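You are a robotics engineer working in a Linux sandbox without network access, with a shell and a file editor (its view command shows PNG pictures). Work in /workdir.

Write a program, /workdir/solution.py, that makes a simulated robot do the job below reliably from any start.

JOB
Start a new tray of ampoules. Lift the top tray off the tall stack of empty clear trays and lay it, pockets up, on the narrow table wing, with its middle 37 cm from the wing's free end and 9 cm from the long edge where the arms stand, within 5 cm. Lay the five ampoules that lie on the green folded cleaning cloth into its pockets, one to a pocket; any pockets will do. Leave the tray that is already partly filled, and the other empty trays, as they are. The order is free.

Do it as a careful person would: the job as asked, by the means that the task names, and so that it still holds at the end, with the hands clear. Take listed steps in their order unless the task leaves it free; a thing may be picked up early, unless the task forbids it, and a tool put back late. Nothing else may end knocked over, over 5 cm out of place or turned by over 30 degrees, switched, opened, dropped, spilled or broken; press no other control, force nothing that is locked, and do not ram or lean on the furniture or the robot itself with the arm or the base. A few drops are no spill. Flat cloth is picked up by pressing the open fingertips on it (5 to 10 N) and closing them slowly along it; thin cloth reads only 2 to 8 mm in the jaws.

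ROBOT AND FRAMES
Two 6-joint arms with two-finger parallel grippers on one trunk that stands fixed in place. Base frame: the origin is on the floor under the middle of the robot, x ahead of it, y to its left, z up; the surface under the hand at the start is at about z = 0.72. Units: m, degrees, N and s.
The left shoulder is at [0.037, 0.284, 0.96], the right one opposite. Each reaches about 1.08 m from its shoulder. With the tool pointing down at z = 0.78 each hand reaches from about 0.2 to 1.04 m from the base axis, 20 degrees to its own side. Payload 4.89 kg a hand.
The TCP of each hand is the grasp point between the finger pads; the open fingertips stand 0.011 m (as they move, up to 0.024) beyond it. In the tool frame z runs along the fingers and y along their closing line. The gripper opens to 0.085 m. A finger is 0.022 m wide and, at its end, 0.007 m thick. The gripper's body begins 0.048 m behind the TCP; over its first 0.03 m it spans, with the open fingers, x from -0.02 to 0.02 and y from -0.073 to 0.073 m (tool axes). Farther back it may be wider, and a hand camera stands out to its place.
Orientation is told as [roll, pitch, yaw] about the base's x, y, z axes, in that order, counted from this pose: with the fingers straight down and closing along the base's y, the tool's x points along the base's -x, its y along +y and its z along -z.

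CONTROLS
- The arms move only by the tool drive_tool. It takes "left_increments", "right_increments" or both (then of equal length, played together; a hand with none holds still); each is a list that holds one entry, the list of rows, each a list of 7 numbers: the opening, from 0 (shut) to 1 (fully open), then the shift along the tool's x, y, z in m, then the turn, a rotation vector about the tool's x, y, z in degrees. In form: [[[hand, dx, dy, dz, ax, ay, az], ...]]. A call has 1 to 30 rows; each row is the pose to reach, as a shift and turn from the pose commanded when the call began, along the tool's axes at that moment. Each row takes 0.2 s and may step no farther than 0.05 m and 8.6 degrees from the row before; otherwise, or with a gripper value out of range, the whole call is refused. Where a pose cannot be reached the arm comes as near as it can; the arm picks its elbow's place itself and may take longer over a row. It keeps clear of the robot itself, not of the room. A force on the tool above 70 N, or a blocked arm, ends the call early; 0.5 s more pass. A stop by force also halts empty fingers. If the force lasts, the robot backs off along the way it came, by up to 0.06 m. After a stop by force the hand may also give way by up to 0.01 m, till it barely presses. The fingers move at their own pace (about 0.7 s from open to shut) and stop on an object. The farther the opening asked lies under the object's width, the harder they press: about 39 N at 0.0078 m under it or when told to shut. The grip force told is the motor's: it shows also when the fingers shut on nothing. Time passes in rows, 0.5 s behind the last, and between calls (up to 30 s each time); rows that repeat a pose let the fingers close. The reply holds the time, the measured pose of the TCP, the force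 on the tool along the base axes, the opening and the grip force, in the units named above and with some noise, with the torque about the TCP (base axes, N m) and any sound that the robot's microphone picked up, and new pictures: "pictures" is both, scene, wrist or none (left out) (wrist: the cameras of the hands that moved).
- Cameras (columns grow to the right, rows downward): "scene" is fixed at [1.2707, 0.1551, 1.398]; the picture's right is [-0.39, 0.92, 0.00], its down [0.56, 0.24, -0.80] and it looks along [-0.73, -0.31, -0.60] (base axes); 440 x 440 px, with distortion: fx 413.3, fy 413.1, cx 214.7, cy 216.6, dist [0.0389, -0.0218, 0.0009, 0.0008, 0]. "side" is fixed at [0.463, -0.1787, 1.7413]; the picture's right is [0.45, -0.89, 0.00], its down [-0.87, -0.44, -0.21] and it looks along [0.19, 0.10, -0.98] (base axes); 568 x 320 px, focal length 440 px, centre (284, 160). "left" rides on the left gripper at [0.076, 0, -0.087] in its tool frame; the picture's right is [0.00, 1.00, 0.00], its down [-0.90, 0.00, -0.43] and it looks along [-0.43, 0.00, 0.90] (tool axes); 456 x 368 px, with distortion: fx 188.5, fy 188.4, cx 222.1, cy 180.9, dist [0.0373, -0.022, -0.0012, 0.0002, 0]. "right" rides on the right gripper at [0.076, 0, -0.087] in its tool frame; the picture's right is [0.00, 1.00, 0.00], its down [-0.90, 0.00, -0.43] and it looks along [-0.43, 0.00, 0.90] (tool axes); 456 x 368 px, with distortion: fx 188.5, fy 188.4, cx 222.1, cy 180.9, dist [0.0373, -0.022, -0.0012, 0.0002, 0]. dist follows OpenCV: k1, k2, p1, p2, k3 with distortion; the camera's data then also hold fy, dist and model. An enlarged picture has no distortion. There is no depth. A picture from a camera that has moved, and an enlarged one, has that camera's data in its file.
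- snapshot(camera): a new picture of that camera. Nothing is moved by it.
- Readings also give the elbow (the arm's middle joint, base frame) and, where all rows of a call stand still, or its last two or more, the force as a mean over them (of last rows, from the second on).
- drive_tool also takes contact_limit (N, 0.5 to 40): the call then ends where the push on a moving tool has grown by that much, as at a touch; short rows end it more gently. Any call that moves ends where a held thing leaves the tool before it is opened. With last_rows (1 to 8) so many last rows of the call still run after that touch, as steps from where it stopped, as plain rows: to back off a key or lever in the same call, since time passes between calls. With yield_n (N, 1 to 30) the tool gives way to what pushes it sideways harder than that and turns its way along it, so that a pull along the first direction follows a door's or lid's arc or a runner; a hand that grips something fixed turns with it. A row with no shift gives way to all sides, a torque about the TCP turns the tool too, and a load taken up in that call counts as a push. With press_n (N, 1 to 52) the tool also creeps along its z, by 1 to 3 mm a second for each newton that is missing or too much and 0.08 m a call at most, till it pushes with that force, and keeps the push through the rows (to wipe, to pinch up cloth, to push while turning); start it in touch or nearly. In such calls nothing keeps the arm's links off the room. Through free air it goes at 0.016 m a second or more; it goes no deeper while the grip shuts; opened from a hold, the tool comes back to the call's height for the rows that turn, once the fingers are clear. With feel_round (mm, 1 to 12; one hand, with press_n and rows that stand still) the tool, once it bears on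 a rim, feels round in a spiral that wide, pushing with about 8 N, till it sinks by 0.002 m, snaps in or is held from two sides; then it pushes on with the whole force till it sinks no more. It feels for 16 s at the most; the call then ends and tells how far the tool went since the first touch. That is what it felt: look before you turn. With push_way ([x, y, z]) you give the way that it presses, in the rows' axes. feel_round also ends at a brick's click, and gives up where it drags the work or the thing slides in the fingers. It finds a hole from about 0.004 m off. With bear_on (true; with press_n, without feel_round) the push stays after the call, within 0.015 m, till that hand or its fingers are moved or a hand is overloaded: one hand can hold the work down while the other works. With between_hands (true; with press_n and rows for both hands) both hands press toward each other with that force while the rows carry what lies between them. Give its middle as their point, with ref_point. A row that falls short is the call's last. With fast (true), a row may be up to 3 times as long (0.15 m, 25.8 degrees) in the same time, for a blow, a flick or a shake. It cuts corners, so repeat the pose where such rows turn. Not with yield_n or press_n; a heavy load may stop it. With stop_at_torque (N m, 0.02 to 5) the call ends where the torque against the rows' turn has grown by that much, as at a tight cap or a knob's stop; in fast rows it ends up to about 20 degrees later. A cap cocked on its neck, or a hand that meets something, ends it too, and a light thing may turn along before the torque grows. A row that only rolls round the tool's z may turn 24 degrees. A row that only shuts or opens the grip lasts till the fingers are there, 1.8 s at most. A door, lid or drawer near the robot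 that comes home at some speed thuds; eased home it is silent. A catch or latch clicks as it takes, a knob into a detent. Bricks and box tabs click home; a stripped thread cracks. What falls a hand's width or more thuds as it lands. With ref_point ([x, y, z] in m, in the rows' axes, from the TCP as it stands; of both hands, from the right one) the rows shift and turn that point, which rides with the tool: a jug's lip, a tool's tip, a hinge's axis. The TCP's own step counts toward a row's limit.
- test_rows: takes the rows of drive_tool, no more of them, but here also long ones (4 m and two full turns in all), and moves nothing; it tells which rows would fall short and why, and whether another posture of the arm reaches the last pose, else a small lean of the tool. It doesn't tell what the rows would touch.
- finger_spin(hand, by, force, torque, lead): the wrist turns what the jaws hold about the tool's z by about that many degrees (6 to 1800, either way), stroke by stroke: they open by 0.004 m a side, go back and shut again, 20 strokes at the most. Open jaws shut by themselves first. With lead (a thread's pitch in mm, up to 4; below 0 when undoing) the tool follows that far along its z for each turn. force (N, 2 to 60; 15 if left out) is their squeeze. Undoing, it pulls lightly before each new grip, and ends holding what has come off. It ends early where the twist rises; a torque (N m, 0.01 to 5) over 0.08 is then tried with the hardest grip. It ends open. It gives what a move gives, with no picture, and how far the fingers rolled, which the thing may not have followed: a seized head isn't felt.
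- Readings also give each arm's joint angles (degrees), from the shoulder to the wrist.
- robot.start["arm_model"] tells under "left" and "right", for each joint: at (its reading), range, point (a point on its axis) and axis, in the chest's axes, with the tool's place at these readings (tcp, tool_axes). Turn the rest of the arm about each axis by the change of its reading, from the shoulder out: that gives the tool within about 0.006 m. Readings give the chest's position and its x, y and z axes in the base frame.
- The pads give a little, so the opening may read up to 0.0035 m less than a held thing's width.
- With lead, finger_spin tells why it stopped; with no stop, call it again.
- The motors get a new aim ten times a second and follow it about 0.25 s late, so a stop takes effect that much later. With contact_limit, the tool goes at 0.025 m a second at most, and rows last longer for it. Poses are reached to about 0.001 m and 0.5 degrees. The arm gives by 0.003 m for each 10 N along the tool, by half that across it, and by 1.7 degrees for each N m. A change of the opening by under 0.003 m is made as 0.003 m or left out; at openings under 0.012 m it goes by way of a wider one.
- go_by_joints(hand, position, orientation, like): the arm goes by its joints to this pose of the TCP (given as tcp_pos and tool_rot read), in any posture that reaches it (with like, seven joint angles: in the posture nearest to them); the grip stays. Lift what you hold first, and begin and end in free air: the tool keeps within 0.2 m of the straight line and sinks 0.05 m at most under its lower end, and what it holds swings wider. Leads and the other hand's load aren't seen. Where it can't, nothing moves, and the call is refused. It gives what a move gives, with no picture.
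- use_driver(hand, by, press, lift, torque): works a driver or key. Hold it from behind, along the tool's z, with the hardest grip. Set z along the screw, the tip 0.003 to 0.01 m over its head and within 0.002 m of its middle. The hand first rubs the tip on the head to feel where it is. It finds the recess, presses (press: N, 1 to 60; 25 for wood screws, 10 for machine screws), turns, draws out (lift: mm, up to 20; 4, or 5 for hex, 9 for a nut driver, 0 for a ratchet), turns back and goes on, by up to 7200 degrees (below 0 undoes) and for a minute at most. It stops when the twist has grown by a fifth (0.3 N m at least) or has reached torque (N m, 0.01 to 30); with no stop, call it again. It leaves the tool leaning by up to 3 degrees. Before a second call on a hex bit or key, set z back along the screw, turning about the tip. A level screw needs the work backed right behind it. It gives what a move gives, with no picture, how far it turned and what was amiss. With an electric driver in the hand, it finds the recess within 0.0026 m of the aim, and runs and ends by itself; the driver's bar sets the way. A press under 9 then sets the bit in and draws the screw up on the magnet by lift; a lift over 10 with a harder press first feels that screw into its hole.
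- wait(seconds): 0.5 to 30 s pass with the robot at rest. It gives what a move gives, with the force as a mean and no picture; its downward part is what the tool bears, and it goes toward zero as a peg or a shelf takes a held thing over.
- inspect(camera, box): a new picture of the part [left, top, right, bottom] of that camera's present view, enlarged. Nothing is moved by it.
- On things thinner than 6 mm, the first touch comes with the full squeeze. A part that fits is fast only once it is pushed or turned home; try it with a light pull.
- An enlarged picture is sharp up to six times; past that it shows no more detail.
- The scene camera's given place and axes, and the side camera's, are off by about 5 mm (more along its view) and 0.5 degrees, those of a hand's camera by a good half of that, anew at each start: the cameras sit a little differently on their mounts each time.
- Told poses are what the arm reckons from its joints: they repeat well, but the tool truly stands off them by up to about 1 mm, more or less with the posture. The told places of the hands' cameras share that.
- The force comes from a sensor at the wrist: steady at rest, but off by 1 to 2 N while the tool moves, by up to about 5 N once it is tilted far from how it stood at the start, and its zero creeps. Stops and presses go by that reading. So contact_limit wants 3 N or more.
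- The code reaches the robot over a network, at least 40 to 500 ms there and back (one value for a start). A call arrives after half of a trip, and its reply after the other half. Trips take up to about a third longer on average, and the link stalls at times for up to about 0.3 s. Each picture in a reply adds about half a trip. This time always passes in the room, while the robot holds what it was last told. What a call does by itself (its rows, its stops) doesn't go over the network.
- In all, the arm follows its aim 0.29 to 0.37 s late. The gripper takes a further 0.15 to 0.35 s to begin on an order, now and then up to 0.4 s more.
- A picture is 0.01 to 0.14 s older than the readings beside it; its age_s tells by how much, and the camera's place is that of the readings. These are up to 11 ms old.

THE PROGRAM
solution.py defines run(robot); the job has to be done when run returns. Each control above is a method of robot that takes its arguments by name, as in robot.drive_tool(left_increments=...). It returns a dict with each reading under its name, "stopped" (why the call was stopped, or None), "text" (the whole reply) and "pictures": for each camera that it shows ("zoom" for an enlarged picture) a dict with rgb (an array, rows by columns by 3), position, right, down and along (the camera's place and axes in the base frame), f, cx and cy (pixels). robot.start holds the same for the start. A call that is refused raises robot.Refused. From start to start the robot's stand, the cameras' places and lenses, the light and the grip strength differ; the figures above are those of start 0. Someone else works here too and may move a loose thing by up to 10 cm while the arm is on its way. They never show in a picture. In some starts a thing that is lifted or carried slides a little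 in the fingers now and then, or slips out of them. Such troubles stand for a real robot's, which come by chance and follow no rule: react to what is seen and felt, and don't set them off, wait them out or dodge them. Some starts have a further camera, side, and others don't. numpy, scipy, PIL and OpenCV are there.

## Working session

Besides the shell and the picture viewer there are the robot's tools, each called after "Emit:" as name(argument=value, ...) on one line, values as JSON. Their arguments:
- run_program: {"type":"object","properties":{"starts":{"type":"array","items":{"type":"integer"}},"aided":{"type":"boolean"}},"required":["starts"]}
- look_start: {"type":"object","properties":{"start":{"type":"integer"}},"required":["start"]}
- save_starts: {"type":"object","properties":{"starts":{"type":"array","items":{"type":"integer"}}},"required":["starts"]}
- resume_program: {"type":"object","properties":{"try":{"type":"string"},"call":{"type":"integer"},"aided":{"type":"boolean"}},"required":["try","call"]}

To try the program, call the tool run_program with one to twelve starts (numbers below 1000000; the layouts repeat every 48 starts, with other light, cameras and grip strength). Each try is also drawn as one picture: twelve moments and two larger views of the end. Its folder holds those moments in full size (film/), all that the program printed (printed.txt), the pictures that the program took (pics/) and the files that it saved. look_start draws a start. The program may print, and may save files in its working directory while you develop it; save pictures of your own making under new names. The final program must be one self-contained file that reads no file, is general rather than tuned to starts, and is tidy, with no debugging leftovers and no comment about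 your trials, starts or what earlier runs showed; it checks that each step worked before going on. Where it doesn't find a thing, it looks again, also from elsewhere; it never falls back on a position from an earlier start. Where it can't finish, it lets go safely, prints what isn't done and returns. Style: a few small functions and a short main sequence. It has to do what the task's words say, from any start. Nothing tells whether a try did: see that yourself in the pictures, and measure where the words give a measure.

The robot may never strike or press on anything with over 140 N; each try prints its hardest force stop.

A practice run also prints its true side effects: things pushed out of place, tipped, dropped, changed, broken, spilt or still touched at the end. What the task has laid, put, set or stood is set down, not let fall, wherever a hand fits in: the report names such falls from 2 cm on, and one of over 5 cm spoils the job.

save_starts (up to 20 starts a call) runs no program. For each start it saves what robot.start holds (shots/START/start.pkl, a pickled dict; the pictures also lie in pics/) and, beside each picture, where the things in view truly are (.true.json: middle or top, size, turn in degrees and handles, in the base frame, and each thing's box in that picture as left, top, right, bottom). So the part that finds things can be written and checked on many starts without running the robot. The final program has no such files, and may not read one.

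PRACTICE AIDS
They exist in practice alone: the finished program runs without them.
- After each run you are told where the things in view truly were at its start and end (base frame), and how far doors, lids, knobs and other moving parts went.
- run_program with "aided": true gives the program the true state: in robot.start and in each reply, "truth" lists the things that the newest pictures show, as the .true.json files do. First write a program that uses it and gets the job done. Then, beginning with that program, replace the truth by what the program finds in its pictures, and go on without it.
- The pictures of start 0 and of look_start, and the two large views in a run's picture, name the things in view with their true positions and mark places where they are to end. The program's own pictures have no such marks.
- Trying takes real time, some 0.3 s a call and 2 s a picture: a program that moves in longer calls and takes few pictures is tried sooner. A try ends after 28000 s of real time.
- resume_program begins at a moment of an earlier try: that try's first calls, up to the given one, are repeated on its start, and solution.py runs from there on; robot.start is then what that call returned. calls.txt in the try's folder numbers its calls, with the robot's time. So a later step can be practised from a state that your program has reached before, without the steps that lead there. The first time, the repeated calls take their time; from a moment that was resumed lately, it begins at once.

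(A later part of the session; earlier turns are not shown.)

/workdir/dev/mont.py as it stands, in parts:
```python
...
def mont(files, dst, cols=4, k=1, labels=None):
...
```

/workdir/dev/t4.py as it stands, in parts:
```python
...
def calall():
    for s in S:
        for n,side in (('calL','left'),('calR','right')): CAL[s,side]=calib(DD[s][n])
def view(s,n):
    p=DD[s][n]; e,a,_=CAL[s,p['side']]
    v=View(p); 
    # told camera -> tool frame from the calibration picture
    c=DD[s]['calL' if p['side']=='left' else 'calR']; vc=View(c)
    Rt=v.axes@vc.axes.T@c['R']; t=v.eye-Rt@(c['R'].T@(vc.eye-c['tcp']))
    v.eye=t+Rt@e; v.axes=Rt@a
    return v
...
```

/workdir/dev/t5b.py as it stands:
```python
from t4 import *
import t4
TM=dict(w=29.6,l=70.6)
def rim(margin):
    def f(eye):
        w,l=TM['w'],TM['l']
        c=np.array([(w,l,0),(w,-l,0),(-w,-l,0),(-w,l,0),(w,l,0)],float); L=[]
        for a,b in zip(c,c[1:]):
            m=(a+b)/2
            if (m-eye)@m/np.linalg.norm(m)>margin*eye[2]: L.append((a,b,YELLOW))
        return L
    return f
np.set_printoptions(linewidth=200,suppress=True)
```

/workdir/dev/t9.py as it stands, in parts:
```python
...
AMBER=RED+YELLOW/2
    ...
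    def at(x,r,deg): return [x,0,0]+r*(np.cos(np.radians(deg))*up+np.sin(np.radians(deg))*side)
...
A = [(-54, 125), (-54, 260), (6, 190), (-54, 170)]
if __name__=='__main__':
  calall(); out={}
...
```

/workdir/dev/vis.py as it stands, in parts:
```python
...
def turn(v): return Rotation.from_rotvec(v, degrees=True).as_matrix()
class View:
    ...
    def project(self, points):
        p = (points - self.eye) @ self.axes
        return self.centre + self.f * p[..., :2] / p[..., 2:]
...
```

View /workdir/view/a.png

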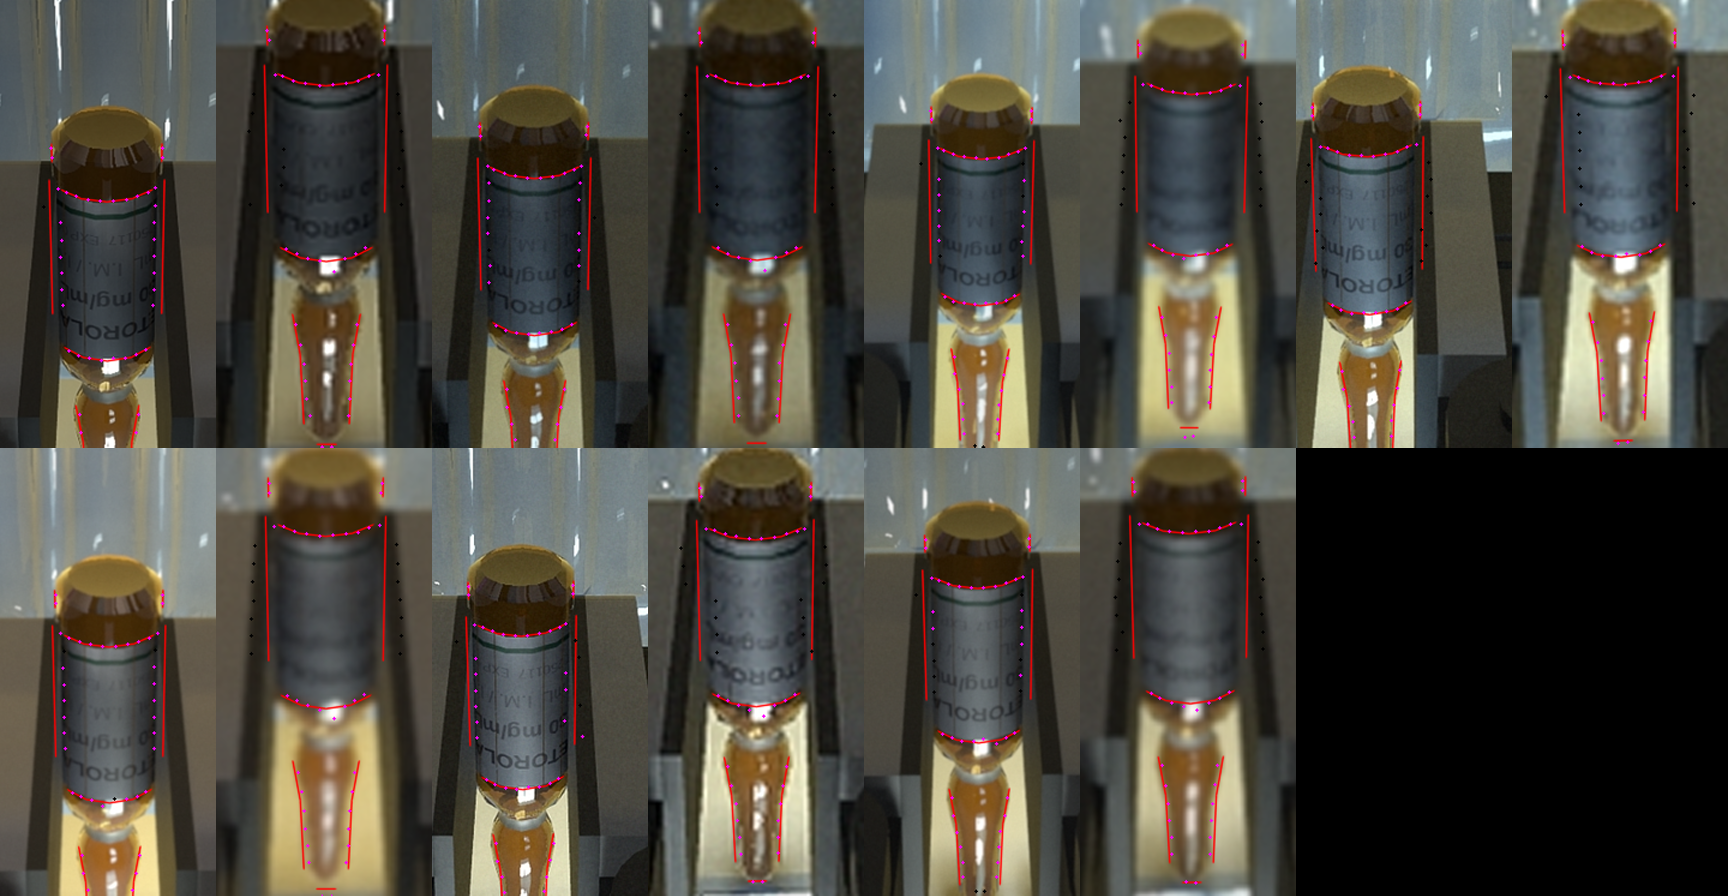

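```bash
cd /workdir/dev; cat > t10.py <<'E'
from t9 import *
import time
def yawR(a): return turn([0,0,a])
def plan(view, centre, half, step, yaw=0):
    k=np.arange(-half,half+step/2,step)*MM
    grid=centre+np.stack(np.broadcast_arrays(k[:,None],k,0),-1)@yawR(yaw).T
    return grid, view.at(view.project(grid))
def patch(im,step,x,y,a,b):
    """mean over a by b mm at offset x,y"""
    im=cv2.blur(np.nan_to_num(im),(int(b/step)|1,int(a/step)|1))
    return np.roll(im,(-round(x/step),-round(y/step)),(0,1))
def search(view,centres,half,step,yaws,rate,least,apart):
    hits=[]
    for c in centres:
      for yaw in yaws:
        grid,t=plan(view,c,half,step,yaw)
        s=rate(t,step)
        for i,j in np.argwhere((s>least)&(s==cv2.dilate(s,np.ones((7,7))))):
            hits.append((s[i,j],grid[i,j],yaw))
    out=[]
    for h in sorted(hits,key=lambda h:-h[0]):
        if all(np.linalg.norm((h[1]-o[1])[:2])>apart*MM for o in out): out.append(h)
    return out
def rate_tray(t,step):
    y=t[...,0]
    dx,dy=[np.clip(np.roll(y,-1,k)-np.roll(y,1,k),-.15,.15)/.15 for k in (0,1)]
    sides=np.array([patch(dx,step,30,0,2,140),-patch(dx,step,-30,0,2,140),patch(dy,step,0,71,58,2),-patch(dy,step,0,-71,58,2)])
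    return (sides.mean(0)+sides.min(0))/2
def rate_amp(t,step):
    a=t@AMBER.astype(np.float32); y=t[...,0]
    label=patch(y,step,-12,0,15,7)
    ends=np.minimum(patch(y,step,-24,0,3,7),patch(y,step,0,0,3,7))-label
    neck=patch(a,step,14,0,15,3)-np.maximum(patch(a,step,14,6,15,3),patch(a,step,14,-6,15,3))
    white=patch(np.abs(t[...,0])+np.abs(t[...,1]),step,-12,0,15,7)
    return np.minimum(np.minimum(ends,neck*2),1.0-white)
if __name__=='__main__':
  calall(); ims=[]
  for s in S:
    o=DD[s]['o']; v=view(s,'search'); t0=time.time()
    T=search(v,[o+[0,0,z] for z in (.007,.02,.035,.05)],300,2,range(-90,90,4),rate_tray,.3,25); t1=time.time()
    print(s,[(round(float(q),2),*np.round((p-o)*1000).astype(int).tolist(),a) for q,p,a in T],round(t1-t0,1))
    T=search(v,[o+[0,0,z] for z in (.015,)],300,1.5,range(-180,180,10),rate_amp,.1,9)
    print('   ',[(round(float(q),2),*np.round((p-o)*1000).astype(int).tolist()[:2],a) for q,p,a in T],round(time.time()-t1,1))
    ims.append(v.rgb[...,::-1])
  mont(ims,'/workdir/view/a.png',4,1)
E
python t10.py
```

```text
1 [(0.96, 16, -45, 7, 2), (0.83, -16, -119, 7, 2), (0.65, 105, -53, 35, 10), (0.58, 50, -222, 7, -90), (0.58, 112, 168, 35, 2), (0.51, -18, -49, 7, 2), (0.48, 134, -53, 20, 2), (0.44, -60, -78, 7, -90), (0.39, 12, -6, 20, -2), (0.38, 127, 192, 7, -2), (0.37, 107, -78, 35, 2), (0.35, 49, -13, 50, -86), (0.34, 21, -185, 50, 82), (0.34, 90, 156, 50, 18), (0.34, 51, -67, 50, -86), (0.34, -60, 132, 35, -90), (0.33, 106, 48, 50, 2), (0.33, -16, 175, 35, -2), (0.33, 85, -36, 50, 10), (0.32, 16, -116, 7, 2), (0.32, -62, 204, 50, -90), (0.31, 141, -95, 7, -2), (0.31, 27, -74, 50, 86), (0.31, 79, -243, 35, 2), (0.31, -24, -7, 20, 2), (0.3, 80, -8, 35, -90)] 1.8
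    [(0.32, -110, -96, 0), (0.31, -107, -70, 0), (0.3, -111, -46, 0), (0.23, -15, -122, 0), (0.23, -107, -18, -10), (0.21, -52, 219, 0), (0.2, -18, -70, 0), (0.18, -3, -190, 30), (0.18, -18, -60, 10), (0.18, -18, -82, -10), (0.18, -18, -94, 0), (0.16, -17, -107, -10), (0.15, 100, -253, -160), (0.15, -114, -33, -40), (0.15, 143, 259, 150), (0.14, 145, -131, -140), (0.14, 3, 318, 160), (0.14, -3, -118, -150), (0.14, -114, -85, -40), (0.12, -108, -55, -50), (0.11, -42, -85, 90), (0.1, 136, -126, -110)] 0.5
3 [(0.91, -109, -40, 7, 2), (0.9, -16, -116, 7, 6), (0.68, 104, -51, 20, 6), (0.62, -65, -75, 20, -86), (0.62, 110, 172, 35, 2), (0.57, 52, -220, 7, -90), (0.43, 130, -65, 7, -2), (0.4, -21, -35, 7, 2), (0.36, -16, 177, 35, -2), (0.35, 21, -183, 50, 82), (0.35, 80, -241, 35, 2), (0.34, -107, -11, 50, 6), (0.34, -60, 134, 35, -90), (0.34, -64, 206, 50, -90), (0.33, 129, -39, 7, -22), (0.32, 82, -36, 50, 6), (0.32, -109, -92, 7, -2), (0.31, -15, -147, 7, 2), (0.31, -107, 176, 35, 6), (0.31, -24, -7, 20, 2)] 1.6
    [(0.38, -108, -71, 0), (0.38, -110, -45, 0), (0.35, -108, -20, 0), (0.33, -108, -96, 0), (0.32, -52, 221, 0), (0.27, -18, -68, -10), (0.26, -19, -57, 10), (0.26, -15, -119, -10), (0.25, -17, -81, -10), (0.25, -17, -96, 10), (0.22, -17, -105, -10), (0.21, -99, -43, -170), (0.21, -1, -186, 20), (0.18, -96, -17, -160), (0.17, -97, -67, -160), (0.17, -9, -67, -160), (0.16, 98, -248, -160), (0.16, -135, 255, 60), (0.16, 140, 260, 150), (0.15, 154, -133, -140), (0.14, -95, -94, -160), (0.14, -3, -118, -160), (0.14, -40, -69, -90), (0.14, -8, -56, 170), (0.13, 5, 319, 20), (0.13, 174, -113, 70), (0.12, -7, -106, -170), (0.12, 2, -107, -120), (0.12, 119, 326, 110), (0.12, -40, -95, -90), (0.12, -44, -84, 80), (0.12, -41, -122, 80), (0.11, 135, 14, -10), (0.11, -8, -92, -160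), (0.11, -39, -108, -90), (0.1, 102, 322, 30)] 0.5
5 [(0.98, -16, -117, 7, 2), (0.94, -111, -40, 7, -2), (0.65, 96, -50, 50, 10), (0.63, 52, -222, 7, -90), (0.61, 110, 172, 35, 2), (0.58, -60, -78, 7, -90), (0.46, 121, -51, 7, -6), (0.39, -19, -37, 7, 2), (0.37, 127, 192, 7, -2), (0.37, 18, -184, 50, 78), (0.36, -16, 175, 35, -2), (0.34, 72, -147, 50, -18), (0.34, -60, 134, 35, -90), (0.33, 78, -243, 35, -2), (0.33, -62, 204, 50, -90), (0.32, -90, 176, 35, -6), (0.31, 105, -78, 35, -2), (0.31, 88, 157, 50, 18), (0.31, -110, -2, 7, 6), (0.31, -24, -7, 20, 2), (0.3, 28, -80, 50, -86), (0.3, 41, -200, 35, 82)] 1.4
    [(0.3, -111, -46, 0), (0.27, -111, -71, 0), (0.24, -110, -20, 0), (0.24, -110, -96, 0), (0.22, -16, -108, 0), (0.22, -52, 219, 0), (0.21, -18, -82, 0), (0.2, -2, -187, 20), (0.2, -17, -120, -10), (0.19, -19, -58, 10), (0.19, -17, -95, -10), (0.18, -18, -70, -10), (0.16, 98, -250, -150), (0.16, -98, -69, -160), (0.16, 141, 260, 150), (0.15, -99, -44, -160), (0.14, -99, -18, -160), (0.13, 4, 319, 20), (0.11, -10, 318, 160), (0.11, -100, -99, 20), (0.11, -134, 257, 60), (0.1, 149, -133, -140)] 0.5
7 [(0.91, -18, -117, 7, 2), (0.75, -111, -40, 7, 2), (0.67, 50, -222, 7, -90), (0.62, 102, -52, 20, 6), (0.61, -62, -78, 7, -90), (0.56, 108, 170, 35, 2), (0.43, 130, -51, 20, -2), (0.34, 127, 192, 7, -2), (0.33, -23, -35, 7, 2), (0.32, -18, 175, 35, -2), (0.32, -64, 206, 50, -90), (0.31, -60, 134, 35, -90), (0.31, 98, 48, 50, -6), (0.31, -67, -51, 20, -86), (0.31, 76, -149, 50, -14), (0.31, -26, -7, 20, 2), (0.3, -110, 6, 20, -2), (0.3, 79, -243, 35, 2), (0.3, -92, 177, 35, -6)] 1.3
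    [(0.23, -110, -69, 0), (0.23, -111, -20, 0), (0.22, -111, -45, 0), (0.22, -111, -94, 0), (0.18, -54, 219, 0), (0.17, -5, -190, 30), (0.16, -18, -120, -10), (0.16, -101, -43, -160), (0.15, -21, -69, -10), (0.15, -20, -94, -10), (0.15, -20, -82, -10), (0.15, -19, -57, 0), (0.14, -19, -106, -10), (0.12, -100, -68, -160), (0.11, -102, -18, -160), (0.11, 97, -252, -150)] 0.4
8 [(0.99, -16, -117, 7, 2), (0.9, -111, -40, 7, -2), (0.62, 102, -52, 20, 2), (0.59, -65, -75, 20, -86), (0.58, 52, -220, 7, -90), (0.53, 110, 172, 35, -2), (0.43, -21, -35, 7, 2), (0.42, 128, -65, 7, -2), (0.35, -16, 177, 35, -2), (0.35, -106, -9, 50, -6), (0.34, 129, 194, 7, -2), (0.34, -60, 134, 35, -90), (0.33, 21, -183, 50, 82), (0.33, -24, -7, 20, 2), (0.33, 80, -241, 35, 2), (0.32, -64, 206, 50, -90), (0.32, -92, 177, 35, -6), (0.32, 100, 50, 50, -6), (0.32, -15, -147, 7, 2), (0.31, 91, -172, 20, -10), (0.31, 30, -80, 50, -86), (0.3, 80, -150, 50, -14)] 1.4
    [(0.34, -110, -21, 0), (0.3, -111, -45, 0), (0.29, -110, -70, 0), (0.27, -110, -94, 0), (0.24, -54, 220, 0), (0.22, -19, -58, 10), (0.21, -16, -119, -10), (0.21, -16, -94, 0), (0.2, -17, -107, -10), (0.2, -18, -70, 0), (0.19, -1, -187, 20), (0.18, -18, -81, 0), (0.18, -100, -19, -160), (0.18, -101, -43, -160), (0.16, -99, -70, -160), (0.16, 99, -250, -160), (0.15, 149, -134, -150), (0.15, -8, -105, -160), (0.14, 140, 260, 150), (0.13, -5, -120, -170), (0.13, 137, 12, -20), (0.12, 5, 321, 20), (0.12, -101, -99, 20), (0.1, 104, 323, 30), (0.1, -145, 230, -100), (0.1, 2, -108, -120), (0.1, -7, -94, -180)] 0.5
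9 [(0.98, -16, -117, 7, 2), (0.91, -109, -40, 7, -2), (0.7, 110, 170, 35, 2), (0.6, -60, -78, 7, -90), (0.59, 96, -50, 50, 10), (0.56, 50, -222, 7, -90), (0.46, 123, -53, 7, -6), (0.34, -21, -37, 7, 2), (0.34, 21, -182, 50, 78), (0.33, -15, -147, 7, 2), (0.32, -62, 204, 50, -90), (0.32, -111, -94, 7, -2), (0.32, 81, -243, 35, 2), (0.32, -16, 175, 35, -2), (0.32, -60, 134, 35, -90), (0.31, 144, -67, 7, 2), (0.31, -90, 176, 35, -6), (0.31, 88, 156, 50, 22), (0.31, -109, -11, 50, 6)] 1.5
    [(0.27, -108, -71, 0), (0.23, -108, -21, 0), (0.22, -110, -45, 0), (0.21, -110, -96, 0), (0.21, -51, 219, 0), (0.19, -5, -190, 30), (0.17, -19, -58, 10), (0.17, -17, -95, -10), (0.17, -15, -108, 0), (0.16, -15, -122, 0), (0.16, -18, -71, 0), (0.16, -97, -18, -160), (0.15, -18, -82, -10), (0.15, -100, -42, -150), (0.14, -3, 318, 20), (0.14, 97, -249, -160), (0.13, -98, -69, -160), (0.13, 143, 259, 150), (0.12, 106, 320, 40), (0.11, -19, 317, 160), (0.1, 111, -267, 120), (0.1, 171, -118, 50)] 0.5
11 [(0.99, -16, -117, 7, 2), (0.93, -111, -40, 7, 2), (0.66, 104, -53, 20, 6), (0.61, 52, -222, 7, -90), (0.6, 112, 170, 35, 2), (0.6, -60, -78, 7, -90), (0.47, 136, -53, 20, 2), (0.43, -21, -35, 7, 2), (0.37, -109, -11, 50, 6), (0.34, 99, 62, 50, -6), (0.34, 19, -180, 50, 74), (0.34, -16, 175, 35, -2), (0.34, 41, -200, 35, 82), (0.34, -60, 134, 35, -90), (0.33, -64, 208, 50, -90), (0.33, 119, -77, 7, 22), (0.33, -67, -51, 20, -86), (0.33, -111, -94, 7, -2), (0.33, -24, -7, 20, 2), (0.32, -15, -147, 7, 2), (0.31, 73, -53, 50, 26), (0.31, 98, 213, 50, 6), (0.3, -91, 168, 50, -6), (0.3, 30, -80, 50, -86)] 1.3
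    [(0.38, -108, -21, 0), (0.37, -111, -45, 0), (0.35, -111, -72, 0), (0.33, -110, -96, 0), (0.31, -52, 221, 0), (0.3, -16, -108, 0), (0.28, -15, -122, 0), (0.27, -19, -58, 10), (0.26, -17, -96, 10), (0.25, -18, -82, 0), (0.25, -18, -70, 10), (0.21, -2, -187, 20), (0.2, -101, -69, -160), (0.2, -100, -48, 160), (0.19, -99, -18, -160), (0.19, -10, -54, -20), (0.17, -100, -99, 160), (0.16, -4, -120, -160), (0.16, 141, 260, 150), (0.15, -6, -106, -160), (0.15, 99, -251, -160), (0.15, -42, -72, 90), (0.14, -9, -80, -160), (0.13, -42, -85, 90), (0.13, 5, 319, 20), (0.13, -6, -96, 170), (0.13, -40, -96, -90), (0.12, -42, -124, 80), (0.11, -40, -108, -90), (0.11, 15, 320, 20), (0.1, 153, -135, -150)] 0.5
12 [(0.9, -111, -40, 7, 2), (0.88, -16, -118, 7, 6), (0.63, 102, -54, 20, 6), (0.61, -60, -80, 7, -90), (0.6, 52, -222, 7, -90), (0.59, 110, 170, 35, 2), (0.44, 127, -50, 7, -18), (0.41, -21, -37, 7, 2), (0.35, -106, -11, 50, -6), (0.34, 20, -184, 50, 78), (0.34, -60, 132, 35, -90), (0.34, 108, 73, 35, -6), (0.34, 81, -243, 35, 2), (0.33, 82, -150, 50, -14), (0.32, -16, 175, 35, -2), (0.32, -64, 204, 50, -90), (0.32, -92, 175, 35, -6), (0.32, 106, -87, 20, 6), (0.32, 42, -197, 35, 78), (0.31, -24, -9, 20, 2), (0.3, 83, 166, 50, -18), (0.3, 84, -36, 50, 10)] 1.4
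    [(0.28, -110, -72, 0), (0.25, -111, -96, 0), (0.25, -111, -46, 0), (0.22, -108, -21, 0), (0.2, -54, 218, 0), (0.19, -3, -190, 30), (0.19, -16, -109, 10), (0.19, -16, -84, 0), (0.19, -15, -122, 0), (0.18, -16, -96, 0), (0.18, -18, -70, 0), (0.16, 97, -250, -160), (0.16, -99, -70, -160), (0.15, -18, -60, 10), (0.15, -99, -44, -160), (0.13, -11, -55, -20), (0.13, -99, -100, 20), (0.13, -99, -17, -150), (0.13, -2, 317, 20), (0.12, 140, -127, -130), (0.12, -36, 317, 30), (0.11, 143, 259, 150), (0.1, -19, 317, 160)] 0.5
```

View /workdir/view/a.png

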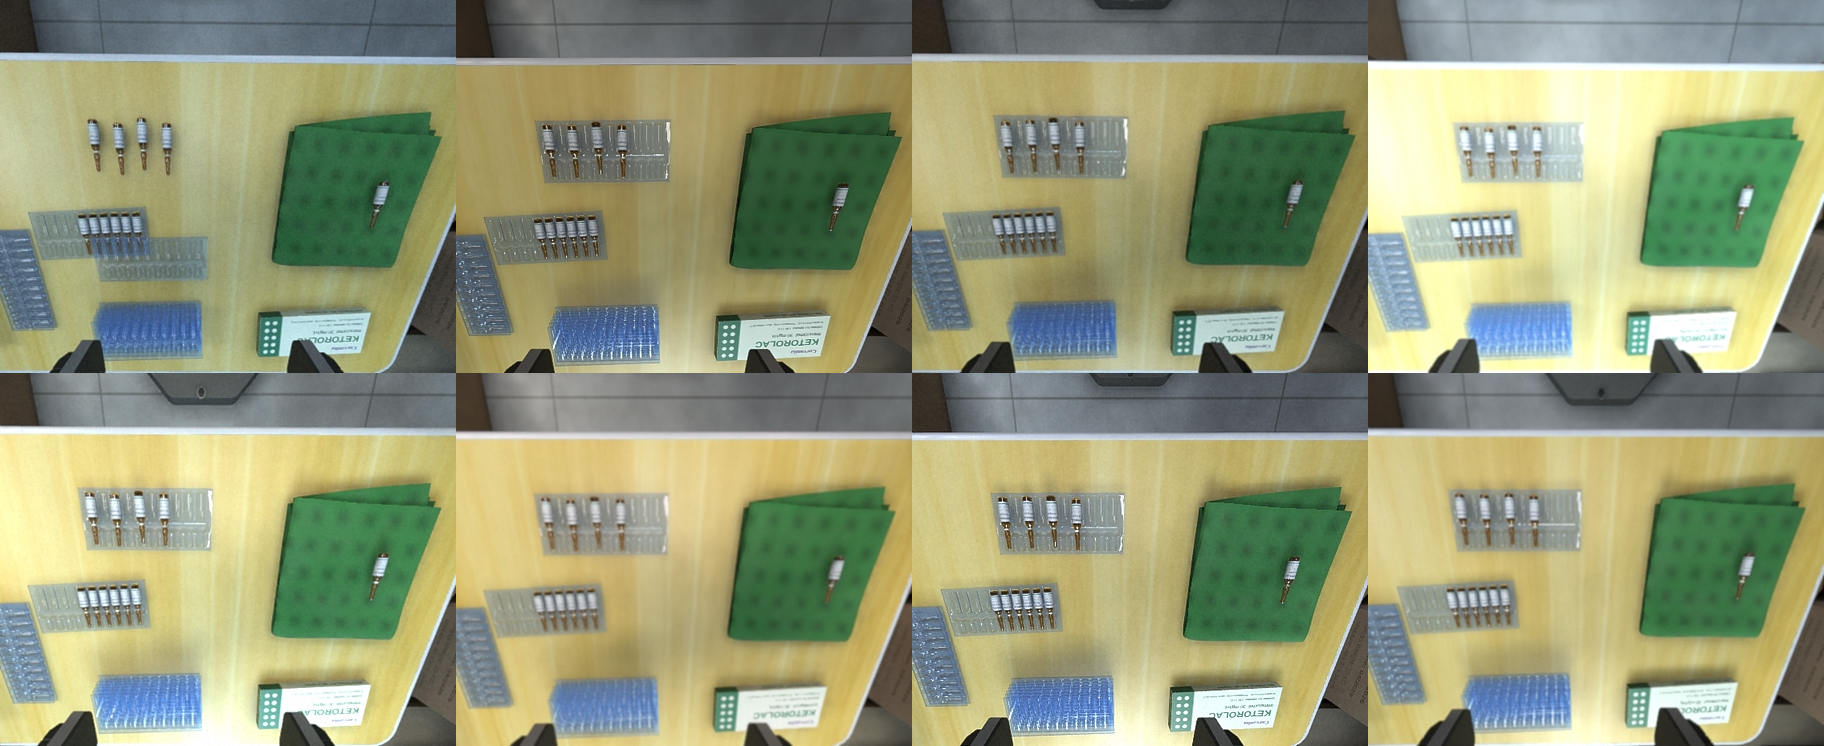

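```bash
cd /workdir/dev; cat > t11.py <<'E'
from t10 import *
calall()
def mk(f):
  def rate(t,step):
    P=lambda im,*a: patch(im,step,*a)
    label,cap,sh,neck=P(t,-12,0,15,7),P(t,-23.5,0,3,7),P(t,0,0,3,7),P(t,14,0,15,3)
    fl=[P(t,14,k,15,3) for k in (6,-6)]
    return f(label,cap,sh,neck,fl)
  return rate
A_=AMBER.astype(np.float32)
F={
 'amber':lambda l,c,s,n,fl:np.min([(c-l)@A_,(s-l)@A_,(n-l)@A_,(n-fl[0])@A_,(n-fl[1])@A_],0),
 'amber+red':lambda l,c,s,n,fl:np.min([(c-l)@A_,(s-l)@A_,(n-l)@A_,(n-fl[0])@A_,(n-fl[1])@A_,3*(n-l)[...,1],3*(c-l)[...,1]],0),
 'amber+light':lambda l,c,s,n,fl:np.min([(c-l)@A_,(s-l)@A_,(n-l)@A_,(n-fl[0])@A_,(n-fl[1])@A_,1-c[...,2]/(l[...,2]+.01),1-n[...,2]/(l[...,2]+.01)],0),
 'amber+light2':lambda l,c,s,n,fl:np.min([(c-l)@A_,(s-l)@A_,(n-l)@A_,(n-fl[0])@A_,(n-fl[1])@A_,1-c[...,2]/(l[...,2]+.01)],0),
}
for name,f in F.items():
  for pic in ('search','cloth','end0'):
    res=[]
    for s in S:
        o=DD[s]['o']; v=view(s,pic)
        T=search(v,[o+[0,0,{'search':.012,'cloth':.025,'end0':.008}[pic]]],300,1.5,range(-180,180,10),mk(f),.0,9)
        tru=np.array([t['centre'] for t in DD[s][pic]['truth'] if t['name']=='ampoule'])
        beg=lambda p: abs(p[0]-o[0]+.016)<.035 and abs(p[1]-o[1]+.118)<.075
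        d=[np.linalg.norm((tru-p)[:,:2],axis=1).min() for q,p,a in T]
        good=[q for (q,p,a),e in zip(T,d) if e<.008 and abs(a)<25 and not beg(p)]; bad=[q for (q,p,a),e in zip(T,d) if not(e<.008 and abs(a)<25) and not beg(p)]
        res.append(f'{len(good)}:{min(good+[9]):.2f}/{max(bad+[0]):.2f}')
    print(name,pic,*res)
ims=[]
for s in S[1:]:
    g=DD[s]['o']+[-.11,-.04,.007]
    V=[view(s,n) for n in ('laid0','laid1')]
    tp,tR,q=fit(V,rim(-9),g,np.eye(3),[10,10,10,5,5,10],[4,2,1,1])
    x=np.arange(-32,32,.25); y=np.arange(-72,72,.25)
    G=tp+np.stack(np.broadcast_arrays(x[:,None],y,0),-1)@tR.T/1000
    Y=np.mean([v.at(v.project(G))[...,0] for v in V],0); Y-=np.median(Y)
    ims.append(cv2.cvtColor(np.clip(128+Y*700,0,255).astype(np.uint8),cv2.COLOR_GRAY2BGR))
mont(ims,'/workdir/view/a.png',3,1)
E
python t11.py
```

```text
amber search 5:0.11/0.17 4:0.29/0.22 4:0.22/0.14 5:0.07/0.12 4:0.24/0.18 5:0.12/0.13 4:0.33/0.21 5:0.10/0.12
amber cloth 5:0.06/0.25 5:0.07/0.26 5:0.06/0.25 5:0.03/0.24 5:0.06/0.24 5:0.02/0.23 5:0.05/0.23 5:0.03/0.21
amber end0 4:0.10/0.09 4:0.32/0.17 4:0.27/0.13 4:0.26/0.10 4:0.32/0.14 4:0.28/0.13 4:0.32/0.15 4:0.31/0.13
amber+red search 5:0.07/0.17 4:0.29/0.19 4:0.22/0.14 4:0.20/0.12 4:0.24/0.14 5:0.09/0.13 4:0.33/0.17 5:0.10/0.12
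amber+red cloth 5:0.06/0.25 5:0.07/0.26 5:0.06/0.25 2:0.03/0.24 5:0.06/0.24 5:0.02/0.23 5:0.04/0.23 3:0.03/0.21
amber+red end0 4:0.10/0.09 4:0.32/0.17 4:0.27/0.13 4:0.26/0.10 4:0.32/0.14 4:0.28/0.13 4:0.32/0.15 4:0.31/0.13
amber+light search 5:0.11/0.11 4:0.29/0.22 4:0.22/0.14 4:0.20/0.08 4:0.24/0.18 5:0.12/0.10 4:0.33/0.21 5:0.10/0.10
amber+light cloth 5:0.06/0.12 5:0.07/0.11 5:0.06/0.12 5:0.03/0.08 5:0.06/0.09 5:0.02/0.09 5:0.05/0.11 5:0.03/0.09
amber+light end0 4:0.10/0.09 4:0.21/0.12 4:0.27/0.11 4:0.26/0.10 4:0.29/0.13 4:0.26/0.11 4:0.32/0.14 4:0.31/0.09
amber+light2 search 5:0.11/0.14 4:0.29/0.22 4:0.22/0.14 4:0.20/0.12 4:0.24/0.18 5:0.12/0.11 4:0.33/0.21 5:0.10/0.10
amber+light2 cloth 5:0.06/0.12 5:0.07/0.14 5:0.06/0.13 5:0.03/0.15 5:0.06/0.16 5:0.02/0.16 5:0.05/0.16 5:0.03/0.14
amber+light2 end0 4:0.10/0.09 4:0.32/0.12 4:0.27/0.12 4:0.26/0.10 4:0.32/0.13 4:0.28/0.11 4:0.32/0.14 4:0.31/0.10
```

View /workdir/view/a.png

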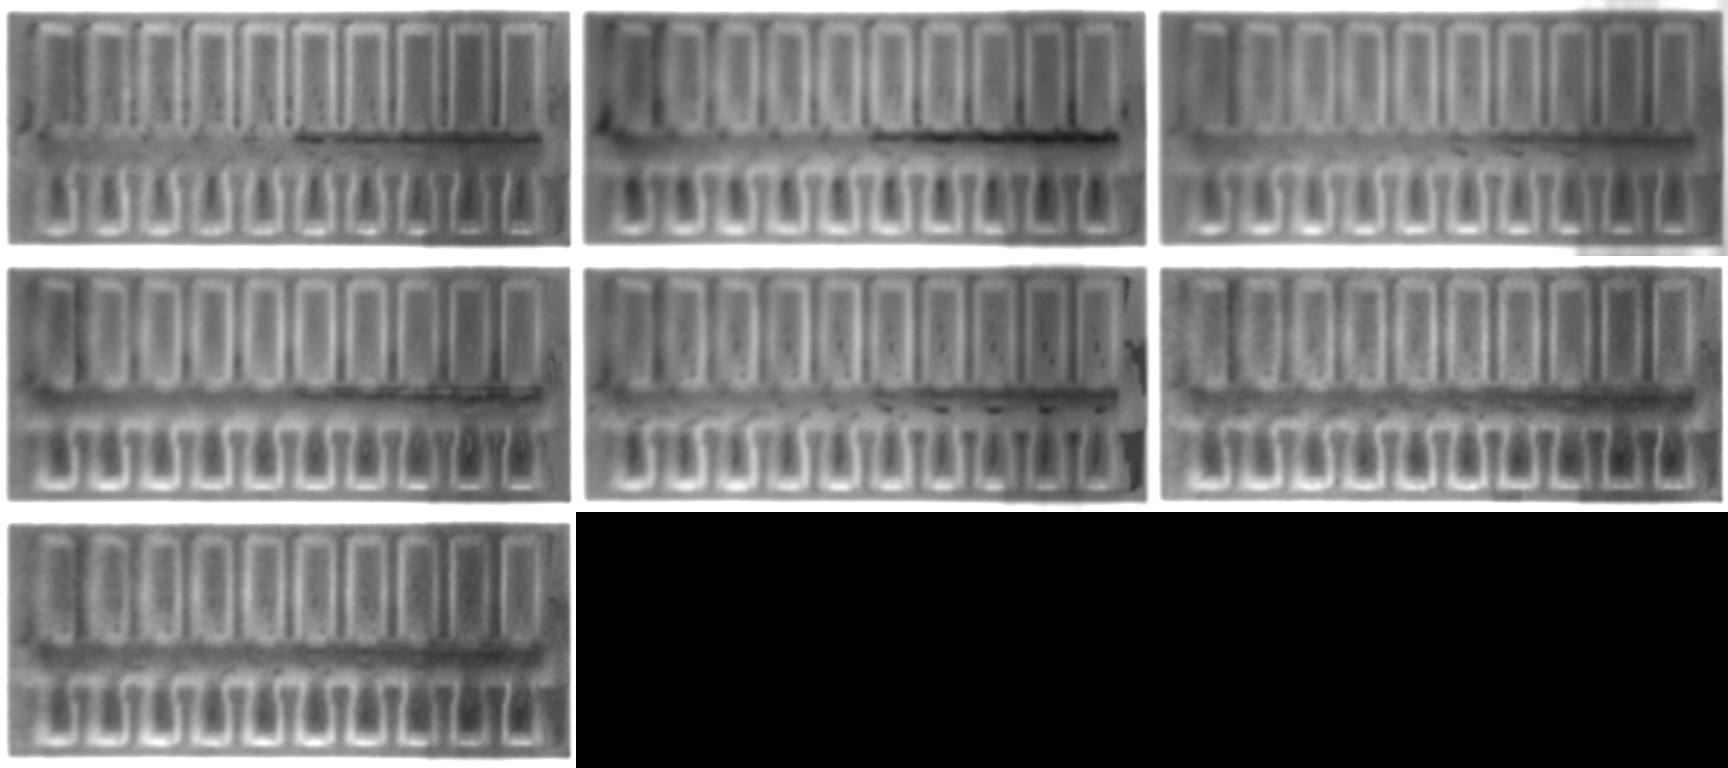

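```bash
cd /workdir/dev; cat > t12.py <<'E'
from t10 import *
calall()
def mk(f):
  def rate(t,step):
    P=lambda im,*a: patch(im,step,*a)
    label,cap,sh,neck=P(t,-12,0,15,7),P(t,-23.5,0,3,7),P(t,0,0,3,7),P(t,12,0,12,4)
    fl=[P(t,12,k,12,3) for k in (7,-7)]
    return f(label,cap,sh,neck,fl)
  return rate
A_=AMBER.astype(np.float32)
dark=lambda a,l:1-a[...,2]/(l[...,2]+.01)
F={
 'a':lambda l,c,s,n,fl:np.min([(c-l)[...,0],(s-l)[...,0],(n-l)[...,0],2*(n-fl[0])@A_,2*(n-fl[1])@A_,dark(c,l)],0),
 'b':lambda l,c,s,n,fl:np.min([(c-l)[...,0],(s-l)[...,0],(n-l)[...,0],3*(n-fl[0])[...,1],3*(n-fl[1])[...,1],dark(c,l),.8-np.abs(l[...,:2]).sum(-1)],0),
 'c':lambda l,c,s,n,fl:np.min([(c-l)[...,0],(s-l)[...,0],(n-l)[...,0],3*(n-fl[0])[...,1],3*(n-fl[1])[...,1],2*dark(c,l),2*dark(s,l)],0),
 'd':lambda l,c,s,n,fl:np.min([(c-l)[...,0],(s-l)[...,0],(n-l)[...,0],3*(n-fl[0])[...,1],3*(n-fl[1])[...,1],2*dark(c,l),3*(c-l)[...,1]+.5],0),
}
for name,f in F.items():
  for pic in ('search','cloth','end0'):
    res=[]
    for s in S:
        o=DD[s]['o']; v=view(s,pic)
        T=search(v,[o+[0,0,{'search':.012,'cloth':.025,'end0':.008}[pic]]],300,1.5,range(-180,180,10),mk(f),.0,9)
        tru=np.array([t['centre'] for t in DD[s][pic]['truth'] if t['name']=='ampoule'])
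        beg=lambda p: abs(p[0]-o[0]+.016)<.035 and abs(p[1]-o[1]+.118)<.075
        d=[np.linalg.norm((tru-p)[:,:2],axis=1).min() for q,p,a in T]
        good=[q for (q,p,a),e in zip(T,d) if e<.008 and abs(a)<25 and not beg(p)]; bad=[q for (q,p,a),e in zip(T,d) if not(e<.008 and abs(a)<25) and not beg(p)]
        res.append(f'{len(good)}:{min(good+[9]):.2f}/{max(bad+[0]):.2f}')
    print(name,pic,*res)
E
python t12.py
```

```text
a search 5:0.20/0.25 5:0.32/0.24 5:0.23/0.23 5:0.17/0.09 5:0.25/0.18 5:0.21/0.21 5:0.31/0.22 5:0.20/0.20
a cloth 5:0.12/0.15 5:0.18/0.19 5:0.14/0.16 5:0.09/0.15 5:0.16/0.19 5:0.06/0.15 5:0.11/0.15 5:0.09/0.12
a end0 4:0.24/0.22 4:0.35/0.22 4:0.36/0.26 4:0.32/0.22 4:0.37/0.24 4:0.33/0.19 4:0.39/0.19 4:0.39/0.13
b search 5:0.23/0.14 5:0.32/0.22 5:0.23/0.16 5:0.17/0.08 5:0.25/0.12 5:0.21/0.18 5:0.31/0.17 5:0.20/0.18
b cloth 5:0.13/0.17 5:0.16/0.18 5:0.17/0.16 5:0.11/0.17 5:0.16/0.19 5:0.12/0.16 5:0.10/0.17 5:0.10/0.16
b end0 4:0.31/0.23 4:0.34/0.20 4:0.36/0.18 4:0.32/0.15 4:0.37/0.17 4:0.33/0.17 4:0.39/0.18 4:0.39/0.13
c search 5:0.23/0.14 5:0.32/0.23 5:0.23/0.16 5:0.17/0.08 5:0.25/0.12 5:0.21/0.19 5:0.31/0.17 5:0.20/0.19
c cloth 5:0.13/0.17 5:0.16/0.18 5:0.17/0.16 5:0.11/0.17 5:0.16/0.19 5:0.12/0.16 5:0.10/0.17 5:0.10/0.16
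c end0 4:0.31/0.20 4:0.34/0.20 4:0.36/0.18 4:0.32/0.15 4:0.37/0.17 4:0.33/0.17 4:0.39/0.18 4:0.39/0.12
d search 5:0.23/0.16 5:0.32/0.23 5:0.23/0.16 5:0.17/0.08 5:0.24/0.12 5:0.21/0.19 5:0.31/0.17 5:0.20/0.19
d cloth 5:0.13/0.17 5:0.16/0.18 5:0.17/0.16 5:0.11/0.17 5:0.16/0.19 5:0.12/0.15 5:0.10/0.17 5:0.10/0.12
d end0 4:0.31/0.23 4:0.34/0.20 4:0.36/0.18 4:0.32/0.15 4:0.37/0.17 4:0.33/0.17 4:0.39/0.18 4:0.39/0.13
```

```bash
cd /workdir/dev; cat > t13.py <<'E'
from t10 import *
calall()
def rate(t,step):
    P=lambda im,*a: patch(im,step,*a)
    l,c,s,n=P(t,-12,0,14,7),P(t,-24,0,3,7),P(t,0,0,3,7),P(t,12,0,12,5)
    fl=[P(t,12,k,12,3) for k in (7,-7)]
    return np.min([(c-l)[...,0],(s-l)[...,0],(n-l)[...,0],3*(n-fl[0])[...,1],3*(n-fl[1])[...,1],1-c[...,2]/(l[...,2]+.01)],0)
for pic in ('search','cloth','end0'):
    res=[];t0=time.time();N=0
    for s in S:
        o=DD[s]['o']; v=view(s,pic)
        T=search(v,[o+[0,0,{'search':.012,'cloth':.025,'end0':.008}[pic]]],300,1.5,range(-180,180,10),rate,.04,9); N+=len(T)
        T=[(fit([v],ampoule,p,yawR(a),[5,5,1,.1,1,10],[3,2,1,1])[2],p,a) for q,p,a in T]
        tru=np.array([t['centre'] for t in DD[s][pic]['truth'] if t['name']=='ampoule'])
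        beg=lambda p: abs(p[0]-o[0]+.016)<.035 and abs(p[1]-o[1]+.118)<.075
        d=[np.linalg.norm((tru-p)[:,:2],axis=1).min() for q,p,a in T]
        good=[q for (q,p,a),e in zip(T,d) if e<.008 and abs(a)<25 and not beg(p)]; bad=[q for (q,p,a),e in zip(T,d) if not(e<.008 and abs(a)<25) and not beg(p)]
        res.append(f'{len(good)}:{min(good+[9]):.2f}/{max(bad+[0]):.2f}')
    print(pic,*res,N/8,round((time.time()-t0)/8,1))
E
python t13.py
```

```text
search 5:0.57/0.69 5:0.64/0.74 5:0.54/0.75 5:0.67/0.60 5:0.57/0.75 5:0.64/0.70 5:0.65/0.68 5:0.66/0.65 67.75 1.2
cloth 5:0.82/0.66 5:0.84/0.78 5:0.75/0.67 5:0.79/0.67 5:0.73/0.74 5:0.79/0.68 5:0.84/0.77 5:0.68/0.57 41.5 1.0
end0 4:0.61/0.33 4:0.65/0.40 4:0.50/0.41 4:0.78/0.42 4:0.73/0.39 4:0.76/0.41 4:0.66/0.39 4:0.80/0.36 49.875 1.0
```

```bash
cd /workdir/dev; cat > t14.py <<'E'
from t10 import *
calall()
def rate(t,step):
    P=lambda im,*a: patch(im,step,*a)
    l,c,s,n=P(t,-12,0,14,7),P(t,-24,0,3,7),P(t,0,0,3,7),P(t,12,0,12,5)
    fl=[P(t,12,k,12,3) for k in (7,-7)]
    return np.min([(c-l)[...,0],(s-l)[...,0],(n-l)[...,0],3*(n-fl[0])[...,1],3*(n-fl[1])[...,1],1-c[...,2]/(l[...,2]+.01)],0)
ims=[];lab=[]
for pic,s in (('search',3),('cloth',7),('cloth',9),('search',1)):
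        o=DD[s]['o']; v=view(s,pic)
        T=search(v,[o+[0,0,{'search':.012,'cloth':.025,'end0':.008}[pic]]],300,1.5,range(-180,180,10),rate,.04,9)
        beg=lambda p: abs(p[0]-o[0]+.016)<.035 and abs(p[1]-o[1]+.118)<.075
        for q,p,a in [t for t in T if not beg(t[1])][:10]:
            x=np.arange(-32,32,.3); y=np.arange(-14,14,.3)
            G=p+np.stack(np.broadcast_arrays(x[:,None],y,0),-1)@yawR(a).T/1000; uv=v.project(G).astype(np.float32)
            ims.append(cv2.remap(v.rgb,uv[...,0],uv[...,1],1)[...,::-1].copy()); lab.append(f'{q:.2f}')
mont(ims,'/workdir/view/a.png',20,1,lab)
E
python t14.py
```

```text
(no output)
```

View /workdir/view/a.png

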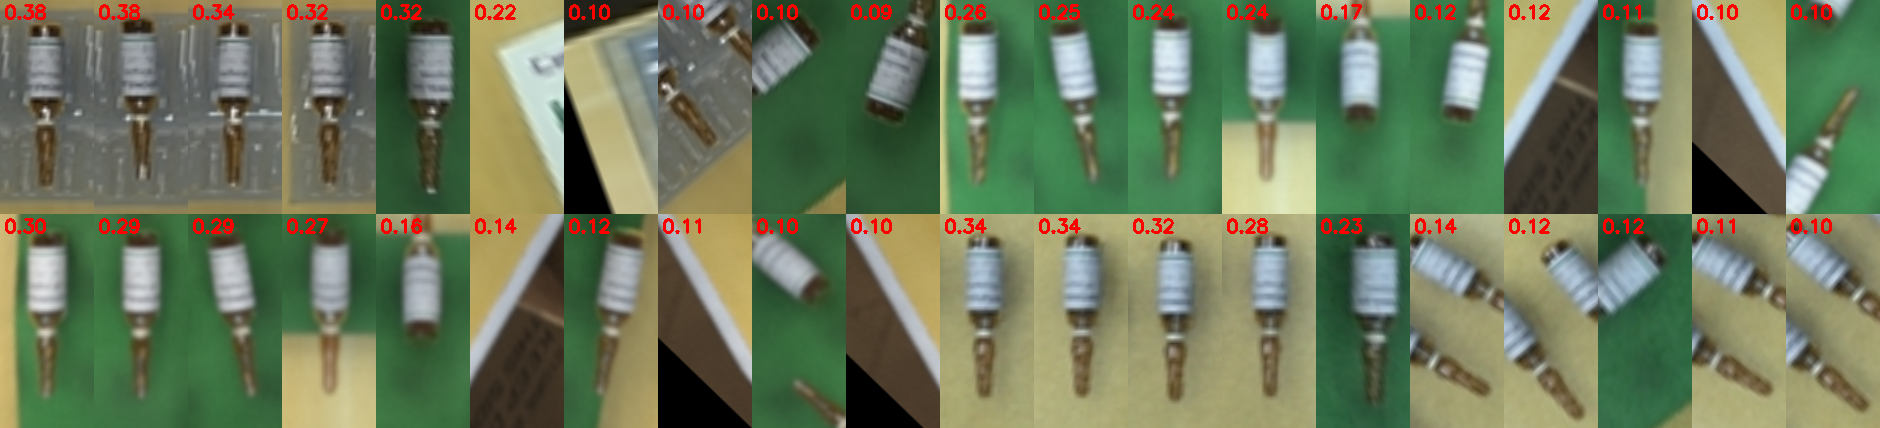

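```bash
cd /workdir/dev; cat > t15.py <<'E'
from t10 import *
calall()
def amberer(a,b): return np.maximum(a[...,1]-b[...,1],1-a[...,2]/(b[...,2]+.01))
def mk(f):
  def rate(t,step):
    P=lambda *a: patch(t,step,*a)
    return f(P(0,0,14,7),P(-12,0,3,7),P(12,0,3,7),P(26,0,12,4),[P(26,k,12,3) for k in (7,-7)],P(-19,0,3,7))
  return rate
F={'a':lambda l,c,s,n,fl,b:np.min([(c-l)[...,0],(s-l)[...,0],(n-l)[...,0],amberer(n,fl[0]),amberer(n,fl[1]),amberer(c,l),amberer(c,b)],0),
'b':lambda l,c,s,n,fl,b:np.min([(c-l)[...,0],(s-l)[...,0],(n-l)[...,0],2*amberer(n,fl[0]),2*amberer(n,fl[1]),amberer(c,l),amberer(c,b)],0),
'c':lambda l,c,s,n,fl,b:np.min([(c-l)[...,0],(s-l)[...,0],(n-l)[...,0],1.5*amberer(n,fl[0]),1.5*amberer(n,fl[1]),1-c[...,2]/(l[...,2]+.01),amberer(c,b),.8-np.abs(l[...,:2]).sum(-1)],0),
}
for name,f in F.items():
  for pic in ('search','cloth','end0','amp0a','amp2b'):
    res=[]
    for s in S:
        o=DD[s]['o']; v=view(s,pic)
        T=search(v,[o+[0,0,{'search':.015,'end0':.008}.get(pic,.027)]],300,1.5,range(-180,180,10),mk(f),.0,9)
        tru=np.array([t['centre'] for t in DD[s][pic]['truth'] if t['name']=='ampoule'])-[.012,0,0]
        beg=lambda p: abs(p[0]-o[0]+.016)<.035 and abs(p[1]-o[1]+.118)<.075
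        d=[np.linalg.norm((tru-p)[:,:2],axis=1).min() for q,p,a in T]
        good=[q for (q,p,a),e in zip(T,d) if e<.008 and abs(a)<25 and not beg(p)]; bad=[q for (q,p,a),e in zip(T,d) if not(e<.008 and abs(a)<25) and not beg(p)]
        res.append(f'{len(good)}:{min(good+[9]):.2f}/{max(bad+[0]):.2f}')
    print(name,pic,*res)
E
python t15.py
```

```text
a search 5:0.21/0.20 6:0.06/0.20 5:0.22/0.21 5:0.18/0.18 5:0.25/0.21 6:0.05/0.20 6:0.00/0.20 6:0.00/0.20
a cloth 5:0.27/0.18 5:0.28/0.16 5:0.27/0.17 5:0.24/0.23 5:0.28/0.23 5:0.25/0.14 5:0.28/0.15 5:0.25/0.22
a end0 4:0.25/0.15 4:0.17/0.21 4:0.18/0.20 4:0.18/0.18 4:0.20/0.18 4:0.16/0.22 4:0.23/0.21 4:0.20/0.19
a amp0a 2:0.07/0.08 2:0.09/0.08 2:0.05/0.06 2:0.04/0.07 2:0.09/0.10 2:0.11/0.07 2:0.09/0.07 2:0.09/0.08
a amp2b 1:0.32/0.12 1:0.30/0.07 1:0.36/0.07 1:0.29/0.10 1:0.40/0.07 1:0.30/0.08 1:0.35/0.08 1:0.37/0.08
b search 5:0.22/0.24 5:0.33/0.23 5:0.22/0.26 6:0.05/0.25 5:0.25/0.25 6:0.06/0.26 5:0.32/0.21 6:0.00/0.22
b cloth 5:0.27/0.18 5:0.32/0.17 5:0.29/0.18 5:0.24/0.23 5:0.28/0.23 5:0.26/0.14 5:0.32/0.16 5:0.27/0.22
b end0 4:0.41/0.16 4:0.27/0.22 4:0.28/0.25 4:0.30/0.19 4:0.35/0.21 4:0.28/0.22 4:0.39/0.23 4:0.37/0.24
b amp0a 2:0.07/0.08 2:0.15/0.10 2:0.05/0.07 2:0.04/0.08 2:0.12/0.10 2:0.19/0.11 2:0.14/0.08 2:0.15/0.09
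b amp2b 1:0.35/0.13 1:0.39/0.08 1:0.38/0.10 1:0.35/0.10 1:0.40/0.07 1:0.32/0.09 1:0.36/0.08 1:0.37/0.09
c search 5:0.22/0.22 5:0.32/0.23 6:0.04/0.22 6:0.05/0.21 6:0.05/0.20 5:0.22/0.23 6:0.01/0.19 6:0.00/0.18
c cloth 5:0.27/0.18 5:0.32/0.10 5:0.29/0.14 5:0.24/0.23 5:0.28/0.23 5:0.26/0.10 5:0.32/0.12 5:0.27/0.22
c end0 4:0.36/0.16 4:0.24/0.21 4:0.24/0.20 4:0.23/0.19 4:0.27/0.18 4:0.23/0.22 4:0.35/0.21 4:0.30/0.20
c amp0a 2:0.07/0.07 2:0.13/0.08 2:0.05/0.05 2:0.04/0.08 2:0.09/0.07 2:0.16/0.10 2:0.11/0.07 2:0.11/0.09
c amp2b 1:0.35/0.13 1:0.39/0.07 1:0.38/0.10 1:0.35/0.10 1:0.40/0.07 1:0.32/0.08 1:0.36/0.08 1:0.37/0.08
```

```bash
cd /workdir/dev; sed -n '1,12p' t15.py > t16.py; cat >> t16.py <<'E'
ims=[];lab=[]
for pic,s in (('search',5),('cloth',7),('end0',5),('search',1),('search',9)):
        o=DD[s]['o']; v=view(s,pic)
        T=search(v,[o+[0,0,{'search':.015,'end0':.008}.get(pic,.027)]],300,1.5,range(-180,180,10),mk(F['b']),.04,9)
        beg=lambda p: abs(p[0]-o[0]+.016)<.035 and abs(p[1]-o[1]+.118)<.075
        for q,p,a in [t for t in T if not beg(t[1])][3:11]:
            x=np.arange(-22,42,.3); y=np.arange(-14,14,.3)
            G=p+np.stack(np.broadcast_arrays(x[:,None],y,0),-1)@yawR(a).T/1000; uv=v.project(G).astype(np.float32)
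            ims.append(cv2.remap(v.rgb,uv[...,0],uv[...,1],1)[...,::-1].copy()); lab.append(f'{q:.2f}')
mont(ims,'/workdir/view/a.png',16,1,lab)
E
python t16.py
```

```text
(no output)
```

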